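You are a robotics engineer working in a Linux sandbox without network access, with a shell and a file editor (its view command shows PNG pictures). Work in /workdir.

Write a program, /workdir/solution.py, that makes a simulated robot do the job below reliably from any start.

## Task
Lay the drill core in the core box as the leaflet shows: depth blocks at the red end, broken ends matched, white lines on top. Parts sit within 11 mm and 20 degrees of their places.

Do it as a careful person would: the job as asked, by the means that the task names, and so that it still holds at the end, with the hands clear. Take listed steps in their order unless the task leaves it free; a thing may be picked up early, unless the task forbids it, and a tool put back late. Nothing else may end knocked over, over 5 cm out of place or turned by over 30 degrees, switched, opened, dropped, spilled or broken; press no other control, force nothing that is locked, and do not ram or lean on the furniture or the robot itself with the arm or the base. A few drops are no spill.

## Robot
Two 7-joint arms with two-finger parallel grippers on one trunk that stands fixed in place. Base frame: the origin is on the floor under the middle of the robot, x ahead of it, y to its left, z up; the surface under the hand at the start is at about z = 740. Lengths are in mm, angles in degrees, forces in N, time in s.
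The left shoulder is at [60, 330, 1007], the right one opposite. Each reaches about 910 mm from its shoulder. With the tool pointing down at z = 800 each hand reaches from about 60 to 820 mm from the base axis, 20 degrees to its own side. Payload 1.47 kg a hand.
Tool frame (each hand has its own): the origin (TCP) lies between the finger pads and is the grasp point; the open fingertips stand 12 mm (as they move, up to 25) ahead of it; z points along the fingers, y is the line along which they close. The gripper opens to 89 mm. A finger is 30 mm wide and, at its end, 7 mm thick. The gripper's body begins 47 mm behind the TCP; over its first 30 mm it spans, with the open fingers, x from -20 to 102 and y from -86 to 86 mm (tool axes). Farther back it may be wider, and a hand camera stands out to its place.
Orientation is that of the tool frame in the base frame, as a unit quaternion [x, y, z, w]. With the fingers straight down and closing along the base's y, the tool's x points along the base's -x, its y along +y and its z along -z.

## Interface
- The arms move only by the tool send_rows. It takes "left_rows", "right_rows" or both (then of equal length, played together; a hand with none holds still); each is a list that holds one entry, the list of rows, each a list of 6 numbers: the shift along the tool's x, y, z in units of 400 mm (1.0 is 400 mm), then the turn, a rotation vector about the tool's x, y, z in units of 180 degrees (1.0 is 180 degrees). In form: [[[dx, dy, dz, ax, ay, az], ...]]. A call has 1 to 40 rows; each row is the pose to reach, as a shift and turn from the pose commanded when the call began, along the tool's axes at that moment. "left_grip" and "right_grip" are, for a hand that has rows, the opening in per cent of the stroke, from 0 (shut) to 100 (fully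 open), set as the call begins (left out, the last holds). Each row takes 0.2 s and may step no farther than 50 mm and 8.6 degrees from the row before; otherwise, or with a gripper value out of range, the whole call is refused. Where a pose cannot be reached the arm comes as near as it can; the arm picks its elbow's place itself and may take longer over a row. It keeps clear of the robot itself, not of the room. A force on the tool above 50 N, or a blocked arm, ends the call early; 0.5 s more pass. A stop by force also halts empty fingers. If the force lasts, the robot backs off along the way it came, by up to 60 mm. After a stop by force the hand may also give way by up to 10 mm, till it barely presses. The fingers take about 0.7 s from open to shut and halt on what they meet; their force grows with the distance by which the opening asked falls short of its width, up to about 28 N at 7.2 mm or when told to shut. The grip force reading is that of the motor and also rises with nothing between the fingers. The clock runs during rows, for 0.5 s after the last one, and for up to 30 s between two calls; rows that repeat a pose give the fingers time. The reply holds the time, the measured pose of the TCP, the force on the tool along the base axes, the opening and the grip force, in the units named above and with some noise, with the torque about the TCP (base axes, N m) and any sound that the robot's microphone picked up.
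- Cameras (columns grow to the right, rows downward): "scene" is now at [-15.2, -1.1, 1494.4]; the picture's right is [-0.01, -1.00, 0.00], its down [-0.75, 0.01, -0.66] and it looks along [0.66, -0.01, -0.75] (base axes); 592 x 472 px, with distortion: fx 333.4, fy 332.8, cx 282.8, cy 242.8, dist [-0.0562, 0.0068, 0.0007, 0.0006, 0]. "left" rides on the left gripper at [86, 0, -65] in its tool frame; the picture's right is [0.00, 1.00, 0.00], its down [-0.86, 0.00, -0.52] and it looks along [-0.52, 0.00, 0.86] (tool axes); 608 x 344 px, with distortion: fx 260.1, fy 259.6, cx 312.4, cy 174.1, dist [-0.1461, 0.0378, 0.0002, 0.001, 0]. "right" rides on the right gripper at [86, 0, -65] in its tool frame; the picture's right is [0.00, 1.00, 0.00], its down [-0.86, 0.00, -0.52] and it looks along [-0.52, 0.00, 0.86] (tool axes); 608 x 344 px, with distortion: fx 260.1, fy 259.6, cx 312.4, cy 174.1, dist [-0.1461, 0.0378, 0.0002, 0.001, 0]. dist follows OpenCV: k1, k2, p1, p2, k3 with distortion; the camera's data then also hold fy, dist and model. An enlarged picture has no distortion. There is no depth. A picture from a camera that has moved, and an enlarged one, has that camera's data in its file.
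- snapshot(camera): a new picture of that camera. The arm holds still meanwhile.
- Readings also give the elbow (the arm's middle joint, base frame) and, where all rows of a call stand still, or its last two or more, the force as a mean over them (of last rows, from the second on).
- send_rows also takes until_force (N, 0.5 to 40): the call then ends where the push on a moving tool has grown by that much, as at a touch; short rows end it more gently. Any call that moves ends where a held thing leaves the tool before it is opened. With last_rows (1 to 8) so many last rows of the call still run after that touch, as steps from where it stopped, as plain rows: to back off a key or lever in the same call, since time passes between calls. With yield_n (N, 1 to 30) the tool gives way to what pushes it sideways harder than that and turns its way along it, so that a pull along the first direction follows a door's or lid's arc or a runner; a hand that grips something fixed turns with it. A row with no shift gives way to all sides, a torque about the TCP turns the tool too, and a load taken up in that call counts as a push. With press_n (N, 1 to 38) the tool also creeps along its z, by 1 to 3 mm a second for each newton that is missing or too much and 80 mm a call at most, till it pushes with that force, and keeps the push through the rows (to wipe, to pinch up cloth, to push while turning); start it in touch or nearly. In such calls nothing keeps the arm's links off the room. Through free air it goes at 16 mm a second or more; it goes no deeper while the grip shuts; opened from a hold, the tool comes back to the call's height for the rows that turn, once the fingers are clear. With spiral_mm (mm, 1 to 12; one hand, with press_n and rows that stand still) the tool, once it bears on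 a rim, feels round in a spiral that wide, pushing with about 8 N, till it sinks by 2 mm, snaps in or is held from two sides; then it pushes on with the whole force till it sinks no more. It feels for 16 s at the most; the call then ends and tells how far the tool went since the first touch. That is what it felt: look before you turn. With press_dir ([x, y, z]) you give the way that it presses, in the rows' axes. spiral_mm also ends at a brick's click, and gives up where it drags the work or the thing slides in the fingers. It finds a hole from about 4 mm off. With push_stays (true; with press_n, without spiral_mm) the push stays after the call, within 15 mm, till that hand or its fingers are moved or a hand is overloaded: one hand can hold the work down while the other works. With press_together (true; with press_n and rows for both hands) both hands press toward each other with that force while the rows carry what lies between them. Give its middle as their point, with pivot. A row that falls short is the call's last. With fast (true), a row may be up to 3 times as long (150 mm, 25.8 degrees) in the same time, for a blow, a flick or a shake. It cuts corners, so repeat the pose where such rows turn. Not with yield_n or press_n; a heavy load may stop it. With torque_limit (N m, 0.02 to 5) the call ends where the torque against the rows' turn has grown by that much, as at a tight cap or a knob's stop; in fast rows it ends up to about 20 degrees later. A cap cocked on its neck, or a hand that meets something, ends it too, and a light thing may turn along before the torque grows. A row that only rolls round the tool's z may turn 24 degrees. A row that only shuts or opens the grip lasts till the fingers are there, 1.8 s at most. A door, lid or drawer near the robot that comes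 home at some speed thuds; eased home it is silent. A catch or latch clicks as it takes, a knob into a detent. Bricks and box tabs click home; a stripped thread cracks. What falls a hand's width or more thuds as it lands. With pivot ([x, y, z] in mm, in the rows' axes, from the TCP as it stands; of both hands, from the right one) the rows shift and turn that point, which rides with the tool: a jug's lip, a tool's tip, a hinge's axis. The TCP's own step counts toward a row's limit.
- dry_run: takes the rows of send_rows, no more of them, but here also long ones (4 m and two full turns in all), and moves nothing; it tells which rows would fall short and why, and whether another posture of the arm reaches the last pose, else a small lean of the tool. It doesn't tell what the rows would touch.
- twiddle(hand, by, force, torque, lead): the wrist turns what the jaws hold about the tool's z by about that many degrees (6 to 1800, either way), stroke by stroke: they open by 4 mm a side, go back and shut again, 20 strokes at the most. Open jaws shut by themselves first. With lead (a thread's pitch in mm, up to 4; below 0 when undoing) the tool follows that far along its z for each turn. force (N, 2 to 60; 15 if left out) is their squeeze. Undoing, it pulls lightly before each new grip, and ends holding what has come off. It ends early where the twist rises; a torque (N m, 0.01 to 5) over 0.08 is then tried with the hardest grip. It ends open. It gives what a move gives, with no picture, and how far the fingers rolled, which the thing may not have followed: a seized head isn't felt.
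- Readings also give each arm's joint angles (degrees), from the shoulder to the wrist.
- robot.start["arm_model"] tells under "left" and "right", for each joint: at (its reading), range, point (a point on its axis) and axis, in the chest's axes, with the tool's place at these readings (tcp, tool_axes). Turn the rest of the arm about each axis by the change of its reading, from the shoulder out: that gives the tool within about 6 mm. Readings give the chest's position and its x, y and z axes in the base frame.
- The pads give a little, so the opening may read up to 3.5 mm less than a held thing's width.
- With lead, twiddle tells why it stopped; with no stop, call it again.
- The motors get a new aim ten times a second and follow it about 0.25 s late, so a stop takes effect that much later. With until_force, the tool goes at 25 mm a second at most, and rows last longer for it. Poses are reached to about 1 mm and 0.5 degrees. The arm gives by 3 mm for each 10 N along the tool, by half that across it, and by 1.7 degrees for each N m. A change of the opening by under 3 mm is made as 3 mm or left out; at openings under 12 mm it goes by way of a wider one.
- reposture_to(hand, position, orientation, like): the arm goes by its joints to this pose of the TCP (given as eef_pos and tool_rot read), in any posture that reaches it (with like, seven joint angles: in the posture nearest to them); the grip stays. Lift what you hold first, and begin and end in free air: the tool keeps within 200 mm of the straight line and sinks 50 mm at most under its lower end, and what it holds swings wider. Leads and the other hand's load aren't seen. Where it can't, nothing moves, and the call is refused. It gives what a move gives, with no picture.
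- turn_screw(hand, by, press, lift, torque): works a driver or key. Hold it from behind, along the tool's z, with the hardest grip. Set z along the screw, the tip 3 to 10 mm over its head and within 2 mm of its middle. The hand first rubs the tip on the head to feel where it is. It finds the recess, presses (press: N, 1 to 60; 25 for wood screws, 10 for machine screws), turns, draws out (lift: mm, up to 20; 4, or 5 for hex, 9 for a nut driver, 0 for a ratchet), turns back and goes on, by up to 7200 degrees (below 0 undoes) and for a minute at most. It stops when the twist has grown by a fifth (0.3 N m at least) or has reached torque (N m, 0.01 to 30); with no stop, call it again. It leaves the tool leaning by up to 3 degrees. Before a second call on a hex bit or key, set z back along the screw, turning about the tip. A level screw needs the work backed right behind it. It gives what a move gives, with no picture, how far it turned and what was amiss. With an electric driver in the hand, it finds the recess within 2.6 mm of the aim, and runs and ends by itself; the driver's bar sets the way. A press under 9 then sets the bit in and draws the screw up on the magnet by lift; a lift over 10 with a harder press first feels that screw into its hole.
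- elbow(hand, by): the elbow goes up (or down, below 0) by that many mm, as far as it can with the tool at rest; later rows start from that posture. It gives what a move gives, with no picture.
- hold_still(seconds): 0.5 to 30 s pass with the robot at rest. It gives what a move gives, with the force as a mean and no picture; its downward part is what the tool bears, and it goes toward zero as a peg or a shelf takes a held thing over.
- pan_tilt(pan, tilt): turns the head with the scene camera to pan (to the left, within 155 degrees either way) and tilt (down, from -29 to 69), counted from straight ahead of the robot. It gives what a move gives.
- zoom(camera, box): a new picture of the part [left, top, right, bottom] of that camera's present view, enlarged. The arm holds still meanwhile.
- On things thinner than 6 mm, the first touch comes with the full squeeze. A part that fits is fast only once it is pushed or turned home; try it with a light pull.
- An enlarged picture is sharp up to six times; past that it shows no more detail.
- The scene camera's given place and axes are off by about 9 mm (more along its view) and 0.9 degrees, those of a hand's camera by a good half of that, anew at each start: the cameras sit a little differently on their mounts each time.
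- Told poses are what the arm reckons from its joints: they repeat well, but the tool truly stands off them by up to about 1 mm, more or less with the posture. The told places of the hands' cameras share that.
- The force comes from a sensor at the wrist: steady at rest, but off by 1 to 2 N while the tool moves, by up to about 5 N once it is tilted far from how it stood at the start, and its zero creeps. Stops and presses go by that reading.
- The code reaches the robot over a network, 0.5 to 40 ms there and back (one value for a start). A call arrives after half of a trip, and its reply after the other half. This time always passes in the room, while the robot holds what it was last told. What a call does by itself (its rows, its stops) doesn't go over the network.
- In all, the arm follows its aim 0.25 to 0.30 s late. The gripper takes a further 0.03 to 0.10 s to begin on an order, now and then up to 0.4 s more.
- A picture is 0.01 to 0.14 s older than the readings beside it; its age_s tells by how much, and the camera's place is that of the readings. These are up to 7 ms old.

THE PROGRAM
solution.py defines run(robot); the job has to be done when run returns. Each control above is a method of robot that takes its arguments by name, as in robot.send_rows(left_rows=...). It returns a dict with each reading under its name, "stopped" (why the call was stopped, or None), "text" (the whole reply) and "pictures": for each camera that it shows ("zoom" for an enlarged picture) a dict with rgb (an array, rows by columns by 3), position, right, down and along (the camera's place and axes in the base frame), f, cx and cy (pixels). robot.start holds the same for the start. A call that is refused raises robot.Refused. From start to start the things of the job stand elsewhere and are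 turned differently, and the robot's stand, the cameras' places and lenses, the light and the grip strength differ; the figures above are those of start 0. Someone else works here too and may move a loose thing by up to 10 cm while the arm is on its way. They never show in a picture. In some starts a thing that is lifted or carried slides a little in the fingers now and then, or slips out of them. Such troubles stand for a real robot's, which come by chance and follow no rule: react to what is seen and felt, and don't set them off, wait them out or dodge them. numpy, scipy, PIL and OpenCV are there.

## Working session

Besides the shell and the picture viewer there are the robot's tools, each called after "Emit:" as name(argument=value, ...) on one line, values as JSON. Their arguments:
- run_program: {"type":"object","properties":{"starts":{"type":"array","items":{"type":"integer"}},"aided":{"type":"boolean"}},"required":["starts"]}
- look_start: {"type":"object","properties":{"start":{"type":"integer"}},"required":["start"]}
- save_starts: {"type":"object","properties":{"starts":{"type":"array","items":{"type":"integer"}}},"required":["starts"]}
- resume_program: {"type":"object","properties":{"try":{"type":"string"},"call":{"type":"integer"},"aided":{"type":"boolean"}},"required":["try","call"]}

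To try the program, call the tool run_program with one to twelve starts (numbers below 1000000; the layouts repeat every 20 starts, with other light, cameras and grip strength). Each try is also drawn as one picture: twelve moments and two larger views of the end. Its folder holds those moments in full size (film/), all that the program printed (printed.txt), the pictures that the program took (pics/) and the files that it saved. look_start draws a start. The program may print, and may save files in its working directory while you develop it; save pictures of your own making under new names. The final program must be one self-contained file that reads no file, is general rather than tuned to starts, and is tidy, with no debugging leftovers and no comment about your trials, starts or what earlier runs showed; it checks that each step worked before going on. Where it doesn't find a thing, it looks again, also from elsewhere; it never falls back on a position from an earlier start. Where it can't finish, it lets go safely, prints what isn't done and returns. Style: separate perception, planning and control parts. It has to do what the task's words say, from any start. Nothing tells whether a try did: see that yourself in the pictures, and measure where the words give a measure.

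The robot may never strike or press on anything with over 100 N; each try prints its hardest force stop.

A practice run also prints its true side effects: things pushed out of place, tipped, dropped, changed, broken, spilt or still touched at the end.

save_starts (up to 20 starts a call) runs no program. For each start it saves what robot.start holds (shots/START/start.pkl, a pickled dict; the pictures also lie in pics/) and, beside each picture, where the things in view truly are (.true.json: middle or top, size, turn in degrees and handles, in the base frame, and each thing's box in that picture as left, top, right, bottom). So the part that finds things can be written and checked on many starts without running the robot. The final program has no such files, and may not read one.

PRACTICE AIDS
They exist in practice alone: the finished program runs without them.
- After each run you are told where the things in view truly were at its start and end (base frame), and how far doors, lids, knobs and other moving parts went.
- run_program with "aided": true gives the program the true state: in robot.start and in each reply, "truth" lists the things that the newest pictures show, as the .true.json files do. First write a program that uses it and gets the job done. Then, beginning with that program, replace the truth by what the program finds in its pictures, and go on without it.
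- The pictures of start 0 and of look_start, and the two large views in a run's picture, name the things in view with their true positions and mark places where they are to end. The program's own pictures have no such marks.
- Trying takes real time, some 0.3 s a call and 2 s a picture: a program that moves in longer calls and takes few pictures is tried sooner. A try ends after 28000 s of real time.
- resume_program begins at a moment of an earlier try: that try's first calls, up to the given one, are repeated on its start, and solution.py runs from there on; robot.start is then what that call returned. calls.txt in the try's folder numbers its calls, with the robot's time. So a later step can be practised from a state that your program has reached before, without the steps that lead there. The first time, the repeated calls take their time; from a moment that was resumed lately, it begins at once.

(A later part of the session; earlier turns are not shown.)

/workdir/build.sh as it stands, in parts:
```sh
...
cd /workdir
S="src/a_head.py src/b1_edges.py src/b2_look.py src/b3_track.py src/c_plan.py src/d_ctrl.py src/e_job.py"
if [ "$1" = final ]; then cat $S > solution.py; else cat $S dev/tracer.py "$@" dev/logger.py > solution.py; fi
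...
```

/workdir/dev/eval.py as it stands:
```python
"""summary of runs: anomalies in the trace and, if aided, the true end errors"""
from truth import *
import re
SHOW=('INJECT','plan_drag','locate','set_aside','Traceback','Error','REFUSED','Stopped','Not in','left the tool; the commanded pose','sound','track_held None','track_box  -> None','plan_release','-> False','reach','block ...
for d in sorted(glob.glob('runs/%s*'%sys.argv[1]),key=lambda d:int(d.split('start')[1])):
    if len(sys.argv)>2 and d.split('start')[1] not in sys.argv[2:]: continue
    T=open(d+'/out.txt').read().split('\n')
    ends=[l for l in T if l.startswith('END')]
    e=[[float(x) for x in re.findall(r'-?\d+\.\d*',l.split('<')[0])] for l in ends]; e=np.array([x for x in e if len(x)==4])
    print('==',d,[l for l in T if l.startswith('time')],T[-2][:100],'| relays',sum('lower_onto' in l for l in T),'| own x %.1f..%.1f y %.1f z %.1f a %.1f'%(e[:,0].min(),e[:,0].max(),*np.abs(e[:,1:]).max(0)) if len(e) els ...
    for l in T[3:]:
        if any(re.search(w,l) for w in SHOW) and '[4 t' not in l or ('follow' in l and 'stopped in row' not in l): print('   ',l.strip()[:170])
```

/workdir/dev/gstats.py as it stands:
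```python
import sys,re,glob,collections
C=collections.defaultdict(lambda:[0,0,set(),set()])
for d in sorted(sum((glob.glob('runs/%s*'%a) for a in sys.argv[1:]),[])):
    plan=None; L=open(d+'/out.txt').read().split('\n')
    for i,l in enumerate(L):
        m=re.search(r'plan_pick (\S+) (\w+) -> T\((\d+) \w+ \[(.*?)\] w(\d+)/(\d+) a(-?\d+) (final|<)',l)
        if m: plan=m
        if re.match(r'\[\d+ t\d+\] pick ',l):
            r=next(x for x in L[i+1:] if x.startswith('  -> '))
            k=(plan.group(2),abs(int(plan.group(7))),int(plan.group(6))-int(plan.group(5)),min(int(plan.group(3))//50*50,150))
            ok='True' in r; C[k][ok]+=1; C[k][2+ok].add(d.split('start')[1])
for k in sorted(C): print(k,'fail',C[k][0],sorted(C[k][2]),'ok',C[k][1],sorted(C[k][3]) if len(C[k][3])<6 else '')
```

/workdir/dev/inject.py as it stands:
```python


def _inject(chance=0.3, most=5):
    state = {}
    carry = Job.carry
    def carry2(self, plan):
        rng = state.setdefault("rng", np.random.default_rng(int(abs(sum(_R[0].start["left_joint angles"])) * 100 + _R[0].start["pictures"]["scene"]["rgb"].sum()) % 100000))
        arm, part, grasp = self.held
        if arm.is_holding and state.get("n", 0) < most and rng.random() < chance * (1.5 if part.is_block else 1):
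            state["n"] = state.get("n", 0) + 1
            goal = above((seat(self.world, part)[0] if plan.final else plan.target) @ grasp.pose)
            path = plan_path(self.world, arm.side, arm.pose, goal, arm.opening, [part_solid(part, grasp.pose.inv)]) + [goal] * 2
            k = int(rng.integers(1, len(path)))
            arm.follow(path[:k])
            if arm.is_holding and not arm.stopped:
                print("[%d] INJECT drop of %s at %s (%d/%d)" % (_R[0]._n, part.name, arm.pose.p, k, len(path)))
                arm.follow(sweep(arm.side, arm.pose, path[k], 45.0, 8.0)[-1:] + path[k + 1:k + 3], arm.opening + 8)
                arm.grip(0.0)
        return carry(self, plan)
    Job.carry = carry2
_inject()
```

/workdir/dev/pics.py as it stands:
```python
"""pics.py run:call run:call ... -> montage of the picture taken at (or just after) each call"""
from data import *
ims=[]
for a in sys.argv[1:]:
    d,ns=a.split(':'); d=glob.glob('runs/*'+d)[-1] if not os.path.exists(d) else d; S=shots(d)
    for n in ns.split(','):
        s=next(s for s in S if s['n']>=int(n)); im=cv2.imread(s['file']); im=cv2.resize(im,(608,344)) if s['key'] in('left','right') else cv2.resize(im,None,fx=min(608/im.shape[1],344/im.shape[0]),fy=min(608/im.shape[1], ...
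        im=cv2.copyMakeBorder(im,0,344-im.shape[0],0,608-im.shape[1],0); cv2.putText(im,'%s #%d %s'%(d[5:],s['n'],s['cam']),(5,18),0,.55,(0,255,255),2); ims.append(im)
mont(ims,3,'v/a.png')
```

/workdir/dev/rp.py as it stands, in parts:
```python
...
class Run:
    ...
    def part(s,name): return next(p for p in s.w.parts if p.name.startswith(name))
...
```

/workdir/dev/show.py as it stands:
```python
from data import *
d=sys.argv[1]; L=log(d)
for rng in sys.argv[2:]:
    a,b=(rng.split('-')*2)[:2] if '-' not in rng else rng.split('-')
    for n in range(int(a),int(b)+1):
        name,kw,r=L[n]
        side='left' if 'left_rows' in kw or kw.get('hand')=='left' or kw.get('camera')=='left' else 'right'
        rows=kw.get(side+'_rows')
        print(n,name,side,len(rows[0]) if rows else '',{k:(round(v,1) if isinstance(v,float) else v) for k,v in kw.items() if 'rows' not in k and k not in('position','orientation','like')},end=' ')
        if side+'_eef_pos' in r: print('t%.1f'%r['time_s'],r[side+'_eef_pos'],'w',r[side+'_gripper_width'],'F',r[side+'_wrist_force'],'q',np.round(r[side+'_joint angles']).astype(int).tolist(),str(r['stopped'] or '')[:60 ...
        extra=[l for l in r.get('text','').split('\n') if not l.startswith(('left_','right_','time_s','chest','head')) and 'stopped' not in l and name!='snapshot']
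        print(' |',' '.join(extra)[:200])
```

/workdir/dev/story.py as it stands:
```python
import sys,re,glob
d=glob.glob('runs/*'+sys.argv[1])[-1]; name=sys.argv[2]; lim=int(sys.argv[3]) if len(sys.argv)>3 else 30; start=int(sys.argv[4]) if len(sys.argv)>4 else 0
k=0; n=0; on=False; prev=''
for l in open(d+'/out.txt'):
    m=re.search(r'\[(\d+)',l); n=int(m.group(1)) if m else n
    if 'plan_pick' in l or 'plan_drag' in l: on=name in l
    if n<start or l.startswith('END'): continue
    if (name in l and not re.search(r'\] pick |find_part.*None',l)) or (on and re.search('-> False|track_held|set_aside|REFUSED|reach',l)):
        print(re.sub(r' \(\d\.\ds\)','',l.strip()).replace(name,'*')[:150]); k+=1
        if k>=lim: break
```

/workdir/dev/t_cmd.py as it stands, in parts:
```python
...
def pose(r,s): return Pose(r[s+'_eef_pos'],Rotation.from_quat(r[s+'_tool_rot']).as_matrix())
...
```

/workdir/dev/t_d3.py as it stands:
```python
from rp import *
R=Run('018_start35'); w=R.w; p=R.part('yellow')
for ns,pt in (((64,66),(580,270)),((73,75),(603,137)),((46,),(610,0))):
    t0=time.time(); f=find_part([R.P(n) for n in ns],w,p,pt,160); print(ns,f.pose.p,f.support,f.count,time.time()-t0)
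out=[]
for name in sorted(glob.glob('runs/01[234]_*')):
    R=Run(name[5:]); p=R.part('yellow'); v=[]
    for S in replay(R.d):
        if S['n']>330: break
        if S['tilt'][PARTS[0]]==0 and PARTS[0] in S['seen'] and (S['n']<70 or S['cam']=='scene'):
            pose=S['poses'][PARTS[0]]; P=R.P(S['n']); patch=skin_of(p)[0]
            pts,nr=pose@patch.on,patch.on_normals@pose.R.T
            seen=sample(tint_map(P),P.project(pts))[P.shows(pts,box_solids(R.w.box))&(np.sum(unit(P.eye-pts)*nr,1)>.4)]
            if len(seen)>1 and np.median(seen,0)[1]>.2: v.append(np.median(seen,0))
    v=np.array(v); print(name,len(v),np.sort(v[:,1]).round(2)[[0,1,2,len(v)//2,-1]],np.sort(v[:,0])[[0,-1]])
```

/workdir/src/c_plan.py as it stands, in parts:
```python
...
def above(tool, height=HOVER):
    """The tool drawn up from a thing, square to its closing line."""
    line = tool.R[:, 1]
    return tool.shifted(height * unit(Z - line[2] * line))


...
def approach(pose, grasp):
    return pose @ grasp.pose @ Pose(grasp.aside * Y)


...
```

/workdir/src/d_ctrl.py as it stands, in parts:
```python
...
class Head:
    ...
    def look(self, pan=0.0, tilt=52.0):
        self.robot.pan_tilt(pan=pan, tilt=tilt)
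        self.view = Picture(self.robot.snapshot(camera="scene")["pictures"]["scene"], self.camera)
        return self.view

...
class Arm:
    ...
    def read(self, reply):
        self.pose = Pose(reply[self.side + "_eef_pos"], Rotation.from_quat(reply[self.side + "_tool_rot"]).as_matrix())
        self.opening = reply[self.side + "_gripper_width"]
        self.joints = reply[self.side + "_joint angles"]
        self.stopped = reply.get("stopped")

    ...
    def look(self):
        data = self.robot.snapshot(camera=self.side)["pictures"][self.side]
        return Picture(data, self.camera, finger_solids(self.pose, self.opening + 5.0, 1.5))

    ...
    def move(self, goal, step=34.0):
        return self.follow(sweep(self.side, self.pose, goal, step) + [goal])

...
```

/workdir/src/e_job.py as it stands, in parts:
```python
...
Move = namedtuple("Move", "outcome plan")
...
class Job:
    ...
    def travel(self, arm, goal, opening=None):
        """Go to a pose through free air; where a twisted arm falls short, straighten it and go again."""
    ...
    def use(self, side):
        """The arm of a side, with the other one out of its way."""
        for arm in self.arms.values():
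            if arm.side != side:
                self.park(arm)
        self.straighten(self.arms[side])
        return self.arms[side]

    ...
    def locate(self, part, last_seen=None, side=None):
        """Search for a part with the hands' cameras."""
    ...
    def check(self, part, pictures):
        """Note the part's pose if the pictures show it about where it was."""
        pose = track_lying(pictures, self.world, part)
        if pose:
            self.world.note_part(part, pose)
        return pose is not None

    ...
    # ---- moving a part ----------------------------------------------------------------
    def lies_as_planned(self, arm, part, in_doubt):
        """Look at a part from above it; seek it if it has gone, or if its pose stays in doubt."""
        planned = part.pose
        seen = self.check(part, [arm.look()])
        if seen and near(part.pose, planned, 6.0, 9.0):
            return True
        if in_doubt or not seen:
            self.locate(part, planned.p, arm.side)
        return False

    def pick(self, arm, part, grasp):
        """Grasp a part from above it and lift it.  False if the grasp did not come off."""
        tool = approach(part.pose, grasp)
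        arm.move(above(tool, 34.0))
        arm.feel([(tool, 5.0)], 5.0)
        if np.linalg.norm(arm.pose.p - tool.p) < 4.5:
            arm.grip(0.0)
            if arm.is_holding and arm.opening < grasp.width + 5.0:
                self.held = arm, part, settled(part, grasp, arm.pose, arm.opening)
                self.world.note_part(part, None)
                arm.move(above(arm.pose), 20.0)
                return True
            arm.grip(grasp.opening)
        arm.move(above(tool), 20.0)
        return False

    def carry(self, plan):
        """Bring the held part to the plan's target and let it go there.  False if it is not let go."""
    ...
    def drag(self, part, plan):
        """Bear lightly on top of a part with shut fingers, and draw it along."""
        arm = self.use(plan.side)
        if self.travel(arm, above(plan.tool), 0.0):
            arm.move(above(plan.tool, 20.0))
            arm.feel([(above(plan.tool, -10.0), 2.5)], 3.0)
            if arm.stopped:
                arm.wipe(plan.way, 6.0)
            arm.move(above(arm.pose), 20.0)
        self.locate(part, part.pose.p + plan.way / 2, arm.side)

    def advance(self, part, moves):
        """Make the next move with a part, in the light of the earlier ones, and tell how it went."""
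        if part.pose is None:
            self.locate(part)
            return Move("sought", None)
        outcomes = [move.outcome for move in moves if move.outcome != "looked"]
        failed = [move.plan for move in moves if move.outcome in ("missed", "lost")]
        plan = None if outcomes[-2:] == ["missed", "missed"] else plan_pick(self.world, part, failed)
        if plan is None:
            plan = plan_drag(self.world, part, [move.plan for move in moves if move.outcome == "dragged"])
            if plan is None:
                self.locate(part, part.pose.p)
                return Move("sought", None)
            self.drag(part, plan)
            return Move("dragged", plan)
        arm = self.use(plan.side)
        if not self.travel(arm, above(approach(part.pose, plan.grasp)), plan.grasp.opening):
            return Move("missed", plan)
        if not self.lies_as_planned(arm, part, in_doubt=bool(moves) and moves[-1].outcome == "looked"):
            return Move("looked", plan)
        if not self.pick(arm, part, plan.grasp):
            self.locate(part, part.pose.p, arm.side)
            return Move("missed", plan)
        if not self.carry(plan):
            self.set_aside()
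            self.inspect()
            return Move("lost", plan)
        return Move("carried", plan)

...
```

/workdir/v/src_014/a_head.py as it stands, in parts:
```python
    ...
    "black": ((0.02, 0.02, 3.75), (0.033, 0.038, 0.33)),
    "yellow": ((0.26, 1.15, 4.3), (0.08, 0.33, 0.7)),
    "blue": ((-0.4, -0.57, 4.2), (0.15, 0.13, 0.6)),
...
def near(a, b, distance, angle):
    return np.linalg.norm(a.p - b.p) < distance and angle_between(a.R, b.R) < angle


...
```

```bash
cd /workdir && python - <<'E'
def edit(p,pairs):
    s=open(p).read()
    for a,b in pairs:
        assert s.count(a)==1,(p,s.count(a),a); s=s.replace(a,b)
    open(p,'w').write(s)
edit('src/a_head.py',[('"yellow": ((0.26, 1.15, 4.3), (0.08, 0.33, 0.7))','"yellow": ((0.24, 1.2, 4.3), (0.07, 0.28, 0.7))')])
s=open('src/e_job.py').read()
def between(a,b): return s[s.index(a):s.index(b)]
edit('src/e_job.py',[
(between("    def lies_as_planned","    def pick(self"),'''    def reach_over(self, part, plan):
        return self.travel(self.use(plan.side), above(approach(part.pose, plan.grasp)), plan.grasp.opening)

    def lies_as_planned(self, part, plan, looks):
        """Look at a part from above it; seek it if it has gone, or if the last of these `looks` disagreed too."""
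        def agrees():
            return part.pose is not None and near(part.pose, planned, 6.0, 9.0 + 3.0 * looks)

        planned = part.pose
        if self.check(part, [self.arms[plan.side].look()]) and (agrees() or looks % 2 == 0):
            return agrees()
        self.locate(part, planned.p, plan.side)
        return agrees() and self.reach_over(part, plan)

'''),
(between("        arm = self.use(plan.side)\n        if not self.travel(arm, above(approach","        if not self.carry(plan)"),'''        if not self.reach_over(part, plan):
            return Move("missed", plan)
        looks = len(list(itertools.takewhile(lambda move: move.outcome == "looked", reversed(moves))))
        if not self.lies_as_planned(part, plan, looks):
            return Move("looked", plan)
        if not self.pick(self.arms[plan.side], part, plan.grasp):
            self.locate(part, part.pose.p, plan.side)
            return Move("missed", plan)
''')])
E
python dev/t_d3.py 2>&1 | head -3; python dev/t_tumble.py 014_start32 014_start38 014_start39 2>&1 | grep -E "yellow|blue|white" | cut -c10-170; ./build.sh dev/inject.py
```

```text
(64, 66) [602.92 144.93 787.26] 0.6514294147747196 69 9.16728663444519
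(73, 75) [605.4  113.48 770.63] 0.9131718810141081 141 0.38216328620910645
(46,) [615.37 117.6  764.4 ] 0.7969729731938878 63 7.6750829219818115
32 53 yellow was F(<[666. 165.9 779.3] y93 t61> 0.87 70) (0.4s) | now [666. 166. 779.] t61 0.87 70 | true (1.2, 58) 0s
32 243 blue was F(<[463.2 5. 764.2] y-42 t0> 0.83 156) (0.3s) | now [463.   5. 764.] t0 0.83 156 | true (1.6, 0) 0s
32 333 white was F(<[537.7 150.9 776.2] y-86 t1> 0.88 69) (0.4s) | now [538. 151. 776.] t1 0.88 69 | true (2.4, 0) 0s
32 512 yellow was F(<[418.6 -45. 759.1] y38 t89> 0.87 112) (0.3s) | now [419. -45. 759.] t89 0.87 112 | true (2.3, 90) 0s
32 557 blue was F(<[598. 161.4 776.1] y-85 t3> 0.82 95) (0.4s) | now [599. 161. 776.] t1 0.96 66 | true (2.0, 0) 0s
38 51 yellow was F(<[702.7 151.1 786.3] y-118 t89> 0.81 107) (0.4s) | now [703. 151. 786.] t89 0.81 107 | true (0.8, 90) 0s
38 199 blue was F(<[671.8 166.5 776.1] y-91 t0> 0.78 99) (0.4s) | now [672. 166. 776.] t0 0.93 67 | true (1.3, 0) 0s
39 49 yellow was F(<[685.8 147. 779.4] y-85 t60> 0.75 116) (1.4s) | now [686. 147. 779.] t57 0.89 116 | true (0.5, 57) 6s
39 81 yellow was F(<[560.5 60.2 778.7] y-90 t61> 0.90 136) (0.4s) | now [560.  60. 779.] t61 0.89 136 | true (1.7, 60) 7s
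39 277 blue was F(<[ 774.5 -279. 750.9] y-176 t90> 0.87 156) (0.4s) | now [ 774. -279.  751.] t90 0.87 156 | true (1.6, 90) 0s
39 308 blue was F(<[425.4 12. 750. ] y151 t90> 0.84 118) (0.4s) | now [425.  12. 750.] t90 0.85 118 | true (2.1, 90) 0s
1862 solution.py
```

Emit:
run_program(starts=[25,23,36,39,35,44,46,48], aided=true)

```text
start 25: the program ran to its end; ended at 980 s after 474 calls; force stops 0; side effects: none; picture: runs/019_start25/film.png
truly, at the start (base frame, mm): core box middle [583.0, 0.0, 765.0], turned -72.0 degrees; yellow depth block middle [774.0, 274.0, 763.0], turned -62.0 degrees; core piece middle [564.0, -429.0, 764.0], turned -71.0 degrees; core piece middle [426.0, 415.0, 764.0], turned 93.0 degrees; core piece middle [590.0, -289.0, 764.0], turned -71.0 degrees; core piece middle [501.0, 302.0, 764.0], turned -87.0 degrees; blue depth block middle [723.0, -287.0, 763.0], turned -61.0 degrees; core piece middle [455.0, -327.0, 764.0], turned 109.0 degrees; core piece middle [431.0, 296.0, 764.0], turned -87.0 degrees; core piece middle [630.0, -404.0, 764.0], turned -71.0 degrees; core piece middle [571.0, 297.0, 764.0], turned 93.0 degrees; white depth block middle [684.0, 365.0, 763.0], turned -115.0 degrees; core piece middle [565.0, 421.0, 764.0], turned -87.0 degrees; core piece middle [524.0, -311.0, 764.0], turned -71.0 degrees; core piece middle [495.0, 419.0, 764.0], turned 93.0 degrees; core piece middle [496.0, -445.0, 764.0], turned -71.0 degrees
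truly, at the end (base frame, mm): core box middle [583.0, 0.0, 765.0], turned -72.0 degrees; yellow depth block middle [596.0, 165.0, 775.0], turned -72.0 degrees; core piece middle [609.0, 118.0, 770.0], turned -72.0 degrees; core piece middle [631.0, 51.0, 770.0], turned -72.0 degrees; core piece middle [658.0, -32.0, 770.0], turned -72.0 degrees; core piece middle [678.0, -95.0, 770.0], turned -72.0 degrees; blue depth block middle [537.0, 146.0, 775.0], turned -72.0 degrees; core piece middle [554.0, 90.0, 770.0], turned -72.0 degrees; core piece middle [573.0, 30.0, 770.0], turned -71.0 degrees; core piece middle [598.0, -48.0, 770.0], turned -72.0 degrees; core piece middle [621.0, -119.0, 770.0], turned -72.0 degrees; white depth block middle [477.0, 127.0, 775.0], turned -72.0 degrees; core piece middle [493.0, 79.0, 770.0], turned -72.0 degrees; core piece middle [516.0, 8.0, 770.0], turned -73.0 degrees; core piece middle [536.0, -55.0, 770.0], turned -72.0 degrees; core piece middle [559.0, -126.0, 770.0], turned -72.0 degrees
The core is laid.

start 23: the program ran to its end; ended at 838 s after 425 calls; force stops 1, the hardest at 50 N; side effects: none; picture: runs/019_start23/film.png
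truly, at the start (base frame, mm): core box middle [617.0, -10.0, 765.0], turned -90.0 degrees; yellow depth block middle [704.0, 298.0, 763.0], turned -65.0 degrees; core piece middle [504.0, -408.0, 764.0], turned -99.0 degrees; core piece middle [407.0, 390.0, 764.0], turned 103.0 degrees; core piece middle [592.0, -295.0, 764.0], turned -99.0 degrees; core piece middle [500.0, 292.0, 764.0], turned -77.0 degrees; blue depth block middle [716.0, -286.0, 763.0], turned -71.0 degrees; core piece middle [455.0, -266.0, 764.0], turned 81.0 degrees; core piece middle [433.0, 274.0, 764.0], turned -77.0 degrees; core piece middle [574.0, -415.0, 764.0], turned -99.0 degrees; core piece middle [571.0, 298.0, 764.0], turned 103.0 degrees; white depth block middle [738.0, 362.0, 763.0], turned -84.0 degrees; core piece middle [544.0, 420.0, 764.0], turned -77.0 degrees; core piece middle [523.0, -284.0, 764.0], turned -99.0 degrees; core piece middle [475.0, 406.0, 764.0], turned 103.0 degrees; core piece middle [436.0, -389.0, 764.0], turned -99.0 degrees
truly, at the end (base frame, mm): core box middle [617.0, -10.0, 765.0], turned -90.0 degrees; yellow depth block middle [679.0, 142.0, 775.0], turned -90.0 degrees; core piece middle [679.0, 92.0, 770.0], turned -90.0 degrees; core piece middle [680.0, 22.0, 770.0], turned -89.0 degrees; core piece middle [679.0, -64.0, 770.0], turned -90.0 degrees; core piece middle [679.0, -128.0, 770.0], turned -89.0 degrees; blue depth block middle [618.0, 141.0, 775.0], turned -90.0 degrees; core piece middle [616.0, 83.0, 770.0], turned -90.0 degrees; core piece middle [618.0, 21.0, 770.0], turned -90.0 degrees; core piece middle [617.0, -60.0, 770.0], turned -90.0 degrees; core piece middle [619.0, -137.0, 770.0], turned -90.0 degrees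; white depth block middle [555.0, 141.0, 775.0], turned -90.0 degrees; core piece middle [556.0, 91.0, 770.0], turned -89.0 degrees; core piece middle [556.0, 17.0, 770.0], turned -90.0 degrees; core piece middle [556.0, -49.0, 770.0], turned -90.0 degrees; core piece middle [556.0, -123.0, 770.0], turned -90.0 degrees
The core is laid.

start 36: the program ran to its end; ended at 829 s after 427 calls; force stops 0; side effects: none; picture: runs/019_start36/film.png
truly, at the start (base frame, mm): core box middle [620.0, 0.0, 765.0], turned -90.0 degrees; yellow depth block middle [701.0, 222.0, 763.0], turned -79.0 degrees; core piece middle [522.0, -386.0, 764.0], turned -91.0 degrees; core piece middle [479.0, 389.0, 764.0], turned 94.0 degrees; core piece middle [593.0, -262.0, 764.0], turned -91.0 degrees; core piece middle [557.0, 278.0, 764.0], turned -86.0 degrees; blue depth block middle [659.0, -354.0, 763.0], turned -88.0 degrees; core piece middle [453.0, -252.0, 764.0], turned 89.0 degrees; core piece middle [487.0, 270.0, 764.0], turned -86.0 degrees; core piece middle [592.0, -384.0, 764.0], turned -91.0 degrees; core piece middle [627.0, 274.0, 764.0], turned 94.0 degrees; white depth block middle [814.0, 279.0, 763.0], turned -51.0 degrees; core piece middle [618.0, 398.0, 764.0], turned -86.0 degrees; core piece middle [523.0, -261.0, 764.0], turned -91.0 degrees; core piece middle [548.0, 395.0, 764.0], turned 94.0 degrees; core piece middle [452.0, -377.0, 764.0], turned -91.0 degrees
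truly, at the end (base frame, mm): core box middle [620.0, 0.0, 765.0], turned -90.0 degrees; yellow depth block middle [683.0, 152.0, 775.0], turned -90.0 degrees; core piece middle [683.0, 104.0, 770.0], turned -89.0 degrees; core piece middle [682.0, 33.0, 770.0], turned -91.0 degrees; core piece middle [683.0, -53.0, 770.0], turned -90.0 degrees; core piece middle [683.0, -119.0, 770.0], turned -90.0 degrees; blue depth block middle [621.0, 152.0, 775.0], turned -90.0 degrees; core piece middle [621.0, 93.0, 770.0], turned -90.0 degrees; core piece middle [621.0, 30.0, 770.0], turned -90.0 degrees; core piece middle [621.0, -49.0, 770.0], turned -89.0 degrees; core piece middle [621.0, -126.0, 770.0], turned -90.0 degrees; white depth block middle [558.0, 151.0, 775.0], turned -90.0 degrees; core piece middle [558.0, 101.0, 770.0], turned -90.0 degrees; core piece middle [558.0, 27.0, 770.0], turned -90.0 degrees; core piece middle [559.0, -39.0, 770.0], turned -90.0 degrees; core piece middle [558.0, -112.0, 770.0], turned -90.0 degrees
The core is laid.

start 39: the program ran to its end; ended at 1434 s after 680 calls; force stops 0; side effects: none; picture: runs/019_start39/film.png
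truly, at the start (base frame, mm): core box middle [620.0, 0.0, 765.0], turned -90.0 degrees; yellow depth block middle [691.0, 226.0, 763.0], turned -69.0 degrees; core piece middle [519.0, -413.0, 764.0], turned -103.0 degrees; core piece middle [451.0, 413.0, 764.0], turned 78.0 degrees; core piece middle [616.0, -309.0, 764.0], turned -103.0 degrees; core piece middle [496.0, 285.0, 764.0], turned -102.0 degrees; blue depth block middle [801.0, -282.0, 763.0], turned -64.0 degrees; core piece middle [482.0, -268.0, 764.0], turned 77.0 degrees; core piece middle [426.0, 296.0, 764.0], turned -102.0 degrees; core piece middle [588.0, -427.0, 764.0], turned -103.0 degrees; core piece middle [562.0, 262.0, 764.0], turned 78.0 degrees; white depth block middle [765.0, 390.0, 763.0], turned -83.0 degrees; core piece middle [588.0, 383.0, 764.0], turned -102.0 degrees; core piece middle [548.0, -292.0, 764.0], turned -103.0 degrees; core piece middle [520.0, 399.0, 764.0], turned 78.0 degrees; core piece middle [453.0, -389.0, 764.0], turned -103.0 degrees
truly, at the end (base frame, mm): core box middle [620.0, 0.0, 765.0], turned -90.0 degrees; yellow depth block middle [682.0, 153.0, 775.0], turned -90.0 degrees; core piece middle [682.0, 104.0, 770.0], turned -90.0 degrees; core piece middle [681.0, 32.0, 770.0], turned -90.0 degrees; core piece middle [682.0, -53.0, 770.0], turned -90.0 degrees; core piece middle [682.0, -119.0, 770.0], turned -90.0 degrees; blue depth block middle [619.0, 152.0, 775.0], turned -90.0 degrees; core piece middle [620.0, 94.0, 770.0], turned -90.0 degrees; core piece middle [620.0, 31.0, 770.0], turned -90.0 degrees; core piece middle [621.0, -48.0, 770.0], turned -90.0 degrees; core piece middle [619.0, -126.0, 770.0], turned -90.0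 degrees; white depth block middle [558.0, 153.0, 775.0], turned -91.0 degrees; core piece middle [558.0, 103.0, 770.0], turned -91.0 degrees; core piece middle [559.0, 29.0, 770.0], turned -91.0 degrees; core piece middle [558.0, -39.0, 770.0], turned -90.0 degrees; core piece middle [558.0, -112.0, 770.0], turned -89.0 degrees
The core is laid.

start 35: the program ran to its end; ended at 903 s after 461 calls; force stops 0; side effects: none; picture: runs/019_start35/film.png
truly, at the start (base frame, mm): core box middle [612.0, -1.0, 765.0], turned -88.0 degrees; yellow depth block middle [742.0, 236.0, 763.0], turned -91.0 degrees; core piece middle [496.0, -415.0, 764.0], turned -119.0 degrees; core piece middle [479.0, 382.0, 764.0], turned 113.0 degrees; core piece middle [617.0, -341.0, 764.0], turned -119.0 degrees; core piece middle [588.0, 301.0, 764.0], turned -67.0 degrees; blue depth block middle [762.0, -269.0, 763.0], turned -122.0 degrees; core piece middle [499.0, -266.0, 764.0], turned 61.0 degrees; core piece middle [524.0, 271.0, 764.0], turned -67.0 degrees; core piece middle [558.0, -447.0, 764.0], turned -119.0 degrees; core piece middle [656.0, 319.0, 764.0], turned 113.0 degrees; white depth block middle [793.0, 352.0, 763.0], turned -90.0 degrees; core piece middle [608.0, 434.0, 764.0], turned -67.0 degrees; core piece middle [557.0, -306.0, 764.0], turned -119.0 degrees; core piece middle [543.0, 409.0, 764.0], turned 113.0 degrees; core piece middle [439.0, -374.0, 764.0], turned -119.0 degrees
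truly, at the end (base frame, mm): core box middle [612.0, -1.0, 765.0], turned -88.0 degrees; yellow depth block middle [668.0, 154.0, 775.0], turned -88.0 degrees; core piece middle [670.0, 105.0, 770.0], turned -88.0 degrees; core piece middle [673.0, 34.0, 770.0], turned -88.0 degrees; core piece middle [676.0, -53.0, 770.0], turned -88.0 degrees; core piece middle [679.0, -119.0, 770.0], turned -88.0 degrees; blue depth block middle [608.0, 151.0, 775.0], turned -88.0 degrees; core piece middle [609.0, 93.0, 770.0], turned -88.0 degrees; core piece middle [611.0, 30.0, 770.0], turned -88.0 degrees; core piece middle [615.0, -50.0, 770.0], turned -88.0 degrees; core piece middle [617.0, -127.0, 770.0], turned -88.0 degrees; white depth block middle [544.0, 149.0, 775.0], turned -87.0 degrees; core piece middle [547.0, 100.0, 770.0], turned -89.0 degrees; core piece middle [550.0, 25.0, 770.0], turned -88.0 degrees; core piece middle [552.0, -41.0, 770.0], turned -88.0 degrees; core piece middle [554.0, -115.0, 770.0], turned -87.0 degrees
The core is laid.

start 44: the program ran to its end; ended at 1002 s after 496 calls; force stops 0; side effects: none; picture: runs/019_start44/film.png
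truly, at the start (base frame, mm): core box middle [607.0, 8.0, 765.0], turned -89.0 degrees; yellow depth block middle [719.0, 255.0, 763.0], turned -59.0 degrees; core piece middle [562.0, -433.0, 764.0], turned -99.0 degrees; core piece middle [461.0, 391.0, 764.0], turned 105.0 degrees; core piece middle [652.0, -322.0, 764.0], turned -99.0 degrees; core piece middle [559.0, 297.0, 764.0], turned -75.0 degrees; blue depth block middle [805.0, -235.0, 763.0], turned -76.0 degrees; core piece middle [515.0, -291.0, 764.0], turned 81.0 degrees; core piece middle [492.0, 276.0, 764.0], turned -75.0 degrees; core piece middle [632.0, -442.0, 764.0], turned -99.0 degrees; core piece middle [629.0, 307.0, 764.0], turned 105.0 degrees; white depth block middle [819.0, 294.0, 763.0], turned -112.0 degrees; core piece middle [596.0, 427.0, 764.0], turned -75.0 degrees; core piece middle [583.0, -310.0, 764.0], turned -99.0 degrees; core piece middle [528.0, 410.0, 764.0], turned 105.0 degrees; core piece middle [495.0, -414.0, 764.0], turned -99.0 degrees
truly, at the end (base frame, mm): core box middle [607.0, 8.0, 765.0], turned -89.0 degrees; yellow depth block middle [667.0, 161.0, 775.0], turned -88.0 degrees; core piece middle [668.0, 113.0, 770.0], turned -88.0 degrees; core piece middle [669.0, 42.0, 770.0], turned -89.0 degrees; core piece middle [669.0, -43.0, 770.0], turned -89.0 degrees; core piece middle [671.0, -111.0, 770.0], turned -89.0 degrees; blue depth block middle [604.0, 161.0, 775.0], turned -89.0 degrees; core piece middle [605.0, 101.0, 770.0], turned -89.0 degrees; core piece middle [607.0, 37.0, 770.0], turned -89.0 degrees; core piece middle [607.0, -42.0, 770.0], turned -89.0 degrees; core piece middle [610.0, -119.0, 770.0], turned -89.0 degrees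; white depth block middle [543.0, 159.0, 775.0], turned -88.0 degrees; core piece middle [544.0, 110.0, 770.0], turned -89.0 degrees; core piece middle [545.0, 36.0, 770.0], turned -89.0 degrees; core piece middle [545.0, -32.0, 770.0], turned -89.0 degrees; core piece middle [547.0, -106.0, 770.0], turned -90.0 degrees
The core is laid.

start 46: the program ran to its end; ended at 947 s after 453 calls; force stops 0; side effects: none; picture: runs/019_start46/film.png
truly, at the start (base frame, mm): core box middle [642.0, 18.0, 765.0], turned -86.0 degrees; yellow depth block middle [741.0, 282.0, 763.0], turned -84.0 degrees; core piece middle [490.0, -428.0, 764.0], turned -110.0 degrees; core piece middle [452.0, 418.0, 764.0], turned 100.0 degrees; core piece middle [599.0, -336.0, 764.0], turned -110.0 degrees; core piece middle [541.0, 316.0, 764.0], turned -80.0 degrees; blue depth block middle [686.0, -324.0, 763.0], turned -99.0 degrees; core piece middle [471.0, -279.0, 764.0], turned 70.0 degrees; core piece middle [473.0, 301.0, 764.0], turned -80.0 degrees; core piece middle [557.0, -450.0, 764.0], turned -110.0 degrees; core piece middle [612.0, 320.0, 764.0], turned 100.0 degrees; white depth block middle [803.0, 242.0, 763.0], turned -69.0 degrees; core piece middle [590.0, 442.0, 764.0], turned -80.0 degrees; core piece middle [534.0, -311.0, 764.0], turned -110.0 degrees; core piece middle [521.0, 431.0, 764.0], turned 100.0 degrees; core piece middle [428.0, -396.0, 764.0], turned -110.0 degrees
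truly, at the end (base frame, mm): core box middle [642.0, 18.0, 765.0], turned -86.0 degrees; yellow depth block middle [694.0, 173.0, 775.0], turned -86.0 degrees; core piece middle [697.0, 125.0, 770.0], turned -86.0 degrees; core piece middle [702.0, 55.0, 770.0], turned -86.0 degrees; core piece middle [707.0, -30.0, 770.0], turned -86.0 degrees; core piece middle [711.0, -96.0, 770.0], turned -86.0 degrees; blue depth block middle [633.0, 170.0, 775.0], turned -86.0 degrees; core piece middle [636.0, 112.0, 770.0], turned -86.0 degrees; core piece middle [640.0, 48.0, 770.0], turned -86.0 degrees; core piece middle [645.0, -31.0, 770.0], turned -86.0 degrees; core piece middle [650.0, -107.0, 770.0], turned -86.0 degrees; white depth block middle [570.0, 165.0, 775.0], turned -86.0 degrees; core piece middle [574.0, 116.0, 770.0], turned -86.0 degrees; core piece middle [578.0, 42.0, 770.0], turned -86.0 degrees; core piece middle [583.0, -27.0, 770.0], turned -86.0 degrees; core piece middle [588.0, -100.0, 770.0], turned -86.0 degrees
The core is laid.

start 48: the program ran to its end; ended at 742 s after 370 calls; force stops 0; side effects: none; picture: runs/019_start48/film.png
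truly, at the start (base frame, mm): core box middle [598.0, -5.0, 765.0], turned -91.0 degrees; yellow depth block middle [796.0, 294.0, 763.0], turned -115.0 degrees; core piece middle [518.0, -425.0, 764.0], turned -122.0 degrees; core piece middle [403.0, 377.0, 764.0], turned 114.0 degrees; core piece middle [643.0, -356.0, 764.0], turned -122.0 degrees; core piece middle [514.0, 299.0, 764.0], turned -66.0 degrees; blue depth block middle [759.0, -287.0, 763.0], turned -100.0 degrees; core piece middle [529.0, -276.0, 764.0], turned 58.0 degrees; core piece middle [452.0, 268.0, 764.0], turned -66.0 degrees; core piece middle [579.0, -460.0, 764.0], turned -122.0 degrees; core piece middle [582.0, 320.0, 764.0], turned 114.0 degrees; white depth block middle [876.0, 331.0, 763.0], turned -54.0 degrees; core piece middle [531.0, 433.0, 764.0], turned -66.0 degrees; core piece middle [584.0, -319.0, 764.0], turned -122.0 degrees; core piece middle [466.0, 406.0, 764.0], turned 114.0 degrees; core piece middle [463.0, -381.0, 764.0], turned -122.0 degrees
truly, at the end (base frame, mm): core box middle [598.0, -5.0, 765.0], turned -91.0 degrees; yellow depth block middle [662.0, 147.0, 775.0], turned -91.0 degrees; core piece middle [661.0, 99.0, 770.0], turned -90.0 degrees; core piece middle [661.0, 26.0, 770.0], turned -91.0 degrees; core piece middle [658.0, -59.0, 770.0], turned -91.0 degrees; core piece middle [658.0, -125.0, 770.0], turned -91.0 degrees; blue depth block middle [600.0, 146.0, 775.0], turned -90.0 degrees; core piece middle [599.0, 88.0, 770.0], turned -91.0 degrees; core piece middle [598.0, 24.0, 770.0], turned -91.0 degrees; core piece middle [597.0, -55.0, 770.0], turned -91.0 degrees; core piece middle [596.0, -133.0, 770.0], turned -90.0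 degrees; white depth block middle [538.0, 148.0, 775.0], turned -91.0 degrees; core piece middle [537.0, 99.0, 770.0], turned -91.0 degrees; core piece middle [536.0, 24.0, 770.0], turned -91.0 degrees; core piece middle [535.0, -44.0, 770.0], turned -91.0 degrees; core piece middle [535.0, -118.0, 770.0], turned -90.0 degrees
The core is laid.
```

```bash
cd /workdir && python dev/eval.py 019 | grep -E "^==|plan_drag|REFUSED|Error|blocked|reach|None|follow|-> False" | cut -c1-170 | head -90; grep -c INJECT runs/019*/out.txt
```

```text
== runs/019_start23 ['time 837.5 calls 425 cpu 139'] The core is laid. | relays 5 | own x -3.6..1.1 y 1.2 z 0.4 a 0.5
== runs/019_start25 ['time 979.6 calls 474 cpu 129'] The core is laid. | relays 7 | own x -5.1..0.1 y 1.9 z 1.0 a 8.7
== runs/019_start35 ['time 903.5 calls 461 cpu 117'] The core is laid. | relays 6 | own x -3.9..0.4 y 1.1 z 0.6 a 1.0
    [140] right hand out of reach, approached as far as the arm can: row 10 (row 10: the arm would meet the other arm; short by 7.0 mm and 4.0 degrees)
    [140] follow right short by [-21.1  13.8 -12.7] 17.0deg: None
    [156] right hand out of reach, approached as far as the arm can: row 10 (row 10: the arm would meet the other arm; short by 11.0 mm and 6.0 degrees)
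    [156] follow right short by [-23.1  14.8 -14.4] 18.8deg: None
    [196] right hand out of reach, approached as far as the arm can: row 13 (row 13: the arm would meet the other arm; short by 5.0 mm and 3.0 degrees)
    [196] follow right short by [-3.5  1.8 -2.4] 3.1deg: None
== runs/019_start36 ['time 829.0 calls 427 cpu 85'] The core is laid. | relays 3 | own x -3.3..0.9 y 1.1 z 0.5 a 0.9
    [112] right hand out of reach, approached as far as the arm can: row 9 (row 9: the arm would meet the other arm; short by 4.0 mm and 2.0 degrees)
    [112] follow right short by [-24.6  16.5 -15.5] 19.8deg: None
== runs/019_start39 ['time 1434.3 calls 680 cpu 178'] The core is laid. | relays 14 | own x -3.9..0.6 y 2.1 z 1.7 a 11.0
    [67] plan_pick brown-tan piece -> None (3.1s)
    [67] plan_drag brown-tan piece -> D(5 right [ 582.1 -302.2  806.3] [45.  0. -0.] way [-18.  -31.2   0. ]) (0.1s)
    [78] plan_pick brown-tan piece -> None (3.1s)
    [78] plan_drag brown-tan piece -> D(25 right [ 584.8 -303.7  809.4] [ 0. 25. -0.] way [-18.  -31.2   0. ]) (0.1s)
    [87] plan_pick brown-tan piece -> None (3.0s)
    [87] plan_drag brown-tan piece -> D(2 right [ 578.8 -303.7  805.5] [90.  0. -0.] way [ -0. -36.   0.]) (0.1s)
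    [99] plan_pick brown-tan piece -> None (2.9s)
    [99] plan_drag brown-tan piece -> D(25 right [ 584.6 -304.8  809.4] [ 0. 25. -0.] way [-18.  -31.2   0. ]) (0.1s)
    [110] plan_pick brown-tan piece -> None (2.9s)
    [110] plan_drag brown-tan piece -> D(2 right [ 578.6 -304.3  805.1] [90.  0. -0.] way [ -0. -36.   0.]) (0.1s)
    [122] plan_pick brown-tan piece -> None (3.0s)
    [122] plan_drag brown-tan piece -> D(25 right [ 584.4 -306.6  809.4] [ 0. 25. -0.] way [-18.  -31.2   0. ]) (0.1s)
    [149] plan_pick red-cream piece -> None (2.8s)
    [149] plan_drag red-cream piece -> D(2 right [ 610.8 -306.4  804.8] [90.  0. -0.] way [34.8 -9.3  0. ]) (0.1s)
    [164] right hand out of reach, approached as far as the arm can: row 3 (row 3: the arm is stretched; short by 6.0 mm and 1.0 degrees)
    [167] right hand out of reach, approached as far as the arm can: row 2 (row 2: the arm is stretched; short by 9.0 mm and 0.0 degrees)
    [167] follow right short by [ 7.1 -1.5 50.6] 0.0deg: None
    [373] plan_pick grey-cream piece -> None (2.9s)
    [373] plan_drag grey-cream piece -> D(2 right [ 549.2 -295.8  805.3] [90.  0. -0.] way [-18.   31.2   0. ]) (0.1s)
    [386] plan_pick grey-cream piece -> None (2.9s)
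    [386] plan_drag grey-cream piece -> D(2 right [ 551.5 -293.5  805.4] [90.  0. -0.] way [-31.2  18.    0. ]) (0.1s)
    [391] follow right short by [0.1 0.3 7.6] 0.3deg: None
    [397] plan_pick grey-cream piece -> None (3.0s)
    [397] plan_drag grey-cream piece -> D(2 right [ 550.  -291.   805.1] [90.  0. -0.] way [-18.   31.2   0. ]) (0.1s)
    [409] plan_pick grey-cream piece -> None (3.1s)
    [409] plan_drag grey-cream piece -> D(2 right [ 552.9 -286.2  805.3] [90.  0. -0.] way [-36.   0.   0.]) (0.1s)
== runs/019_start44 ['time 1002.0 calls 496 cpu 99'] The core is laid. | relays 7 | own x -2.9..0.1 y 2.1 z 2.0 a 7.5
    [127] right hand out of reach, approached as far as the arm can: row 11 (row 11: the arm would meet the other arm; short by 10.0 mm and 6.0 degrees)
    [127] follow right short by [-16.7  10.9 -10.6] 13.6deg: None
    -> False
    [411] right hand out of reach, approached as far as the arm can: row 11 (row 11: the arm would meet the other arm; short by 4.0 mm and 2.0 degrees)
    [411] follow right short by [-12.1   7.6  -7.2] 9.5deg: None
== runs/019_start46 ['time 947.1 calls 453 cpu 103'] The core is laid. | relays 5 | own x -2.9..1.0 y 1.3 z 0.4 a 0.5
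== runs/019_start48 ['time 741.8 calls 370 cpu 117'] The core is laid. | relays 3 | own x -2.7..0.5 y 0.9 z 0.5 a 0.8
runs/019_start23/out.txt:5
runs/019_start25/out.txt:5
runs/019_start35/out.txt:5
runs/019_start36/out.txt:5
runs/019_start39/out.txt:5
runs/019_start44/out.txt:5
runs/019_start46/out.txt:5
runs/019_start48/out.txt:3
```

```bash
cd /workdir && python dev/gstats.py 019; grep -nE "50 N|above|backed|too (high|large)" runs/019_start23/out.txt | cut -c1-200 | head; grep -n "follow" runs/019_start23/out.txt | grep -v "changed by" | cut -c1-200
```

```text
('block', 0, 22, 0) fail 1 ['44'] ok 36 
('block', 0, 22, 50) fail 0 [] ok 14 
('block', 0, 22, 100) fail 0 [] ok 1 ['48']
('block', 8, 22, 50) fail 0 [] ok 1 ['39']
('piece', 0, 22, 0) fail 0 [] ok 137 
('piece', 0, 22, 50) fail 0 [] ok 21 
('piece', 0, 22, 100) fail 0 [] ok 1 ['44']
55:  [63] follow right short by [0.4 0.2 0.1] 0.1deg: stopped in row 1 (right hand): the force on the tool passed its limit 
```

```bash
cd /workdir && sed -n 45,62p runs/019_start23/out.txt | cut -c1-190; python dev/show.py runs/019_start23 60-65 | cut -c1-260; python dev/story.py 019_start39 "brown-tan piece" 12 50; python dev/pics.py 019_start23:60 019_start39:66,77,148,162,372,385,408,420
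```

```text
[54] track_lying brown-tan piece -> <[ 504.1 -404.3  763.7] y-98 t0> (0.0s)
[54 t126] pick right brown-tan piece
  -> True
[60] track_held [0.4 0.2 1.3] [ 0. -0. -0.]
[60] track_box  -> <[616.6 -12.  740.4] y-89 t0> (0.0s)
[60 t138] lower_into_box 
  [60] track_lying yellow block -> <[678.3 140.5 775.2] y-90 t0> (0.1s)
  [62] follow right short by [-0.1  0.5 -6.9] 0.3deg: stopped in row 19 (right hand): the force on the tool changed by as mu
  -> True
[62 t143] let_go 
  [63] follow right short by [0.4 0.2 0.1] 0.1deg: stopped in row 1 (right hand): the force on the tool passed its limit 
  [66] track_lying brown-tan piece -> <[678.6  94.4 769.6] y-89 t0> (0.0s)
[66] plan_pick tan-red piece -> T(6 left [-89.5   0.   -0. ] w35/57 a0 final) (0.0s)
[69] track_lying tan-red piece -> <[407.5 390.  763.5] y103 t0> (0.0s)
[69 t156] pick left tan-red piece
  -> True
[76] track_held [3.6 0.3 0.8] [-0. -0.  0.]
[76] track_box  -> <[617.2 -12.8 740.1] y-90 t0> (0.0s)
60 snapshot right  {'camera': 'right'}  | 
61 send_rows right 3 {} t138.8 [678.6, 90.0, 839.3] w 35.2 F [0.0, 0.0, -1.3] q [11, 60, 32, 60, -2, 51, -64]  | right joints allow a turn about the tool's z of: [260.0, -120.0]
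62 send_rows right 21 {'until_force': 3.0} t143.0 [678.0, 93.6, 795.6] w 35.2 F [0.3, 0.3, 0.7] q [12, 64, 31, 60, -3, 47, -66] stopped in row 19 (right hand): the force on the tool change | right joints allow a turn about the tool's z of: [260.0, -120.0]
63 send_rows right 1 {'right_grip': 41.6} t143.8 [677.6, 93.4, 795.5] w 44.8 F [0.2, 0.0, 0.3] q [12, 64, 31, 60, -3, 47, -66] stopped in row 1 (right hand): the force on the tool passed  | right joints allow a turn about the tool's z of: [260.0, -120.0] stops
64 send_rows right 1 {'right_grip': 48.6} t144.7 [678.8, 93.0, 795.6] w 43.6 F [0.2, 0.0, 0.3] q [12, 64, 31, 60, -3, 47, -66]  | right joints allow a turn about the tool's z of: [260.0, -120.0] stops so far: 1, the hardest at 50 N
65 send_rows right 6 {} t146.5 [678.1, 93.1, 864.3] w 43.6 F [0.2, 0.0, 0.2] q [11, 59, 32, 58, -2, 54, -64]  | right joints allow a turn about the tool's z of: [260.0, -120.0] stops so far: 1, the hardest at 50 N
[52] track_lying * -> <[ 520.3 -409.1  763.5] y-103 t0>
[57] INJECT drop of * at [ 554.6 -298.4  857.6] (4/19)
[59 t131] set_aside
[60 t132] locate * [ 585.6 -200.3  834.4] right
[65] find_part * -> F(<[ 580.3 -303.1  764.3] y-103 t47> 0.82 171)
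[67] plan_pick * -> None
[67] plan_drag * -> D(5 right [ 582.1 -302.2  806.3] [45.  0. -0.] way [-18.  -31.2   0. ])
[67 t148] drag * D(5 right [ 582.1 -302.2  806.3] [45.  0. -0.] way [-18.  -31.2   0. ])
[74 t167] locate * [ 571.3 -318.7  764.3] right
[78] find_part * -> F(<[ 579.7 -304.6  763.5] y-104 t47> 0.77 229)
[78] plan_pick * -> None
[78] plan_drag * -> D(25 right [ 584.8 -303.7  809.4] [ 0. 25. -0.] way [-18.  -31.2   0. ])
```

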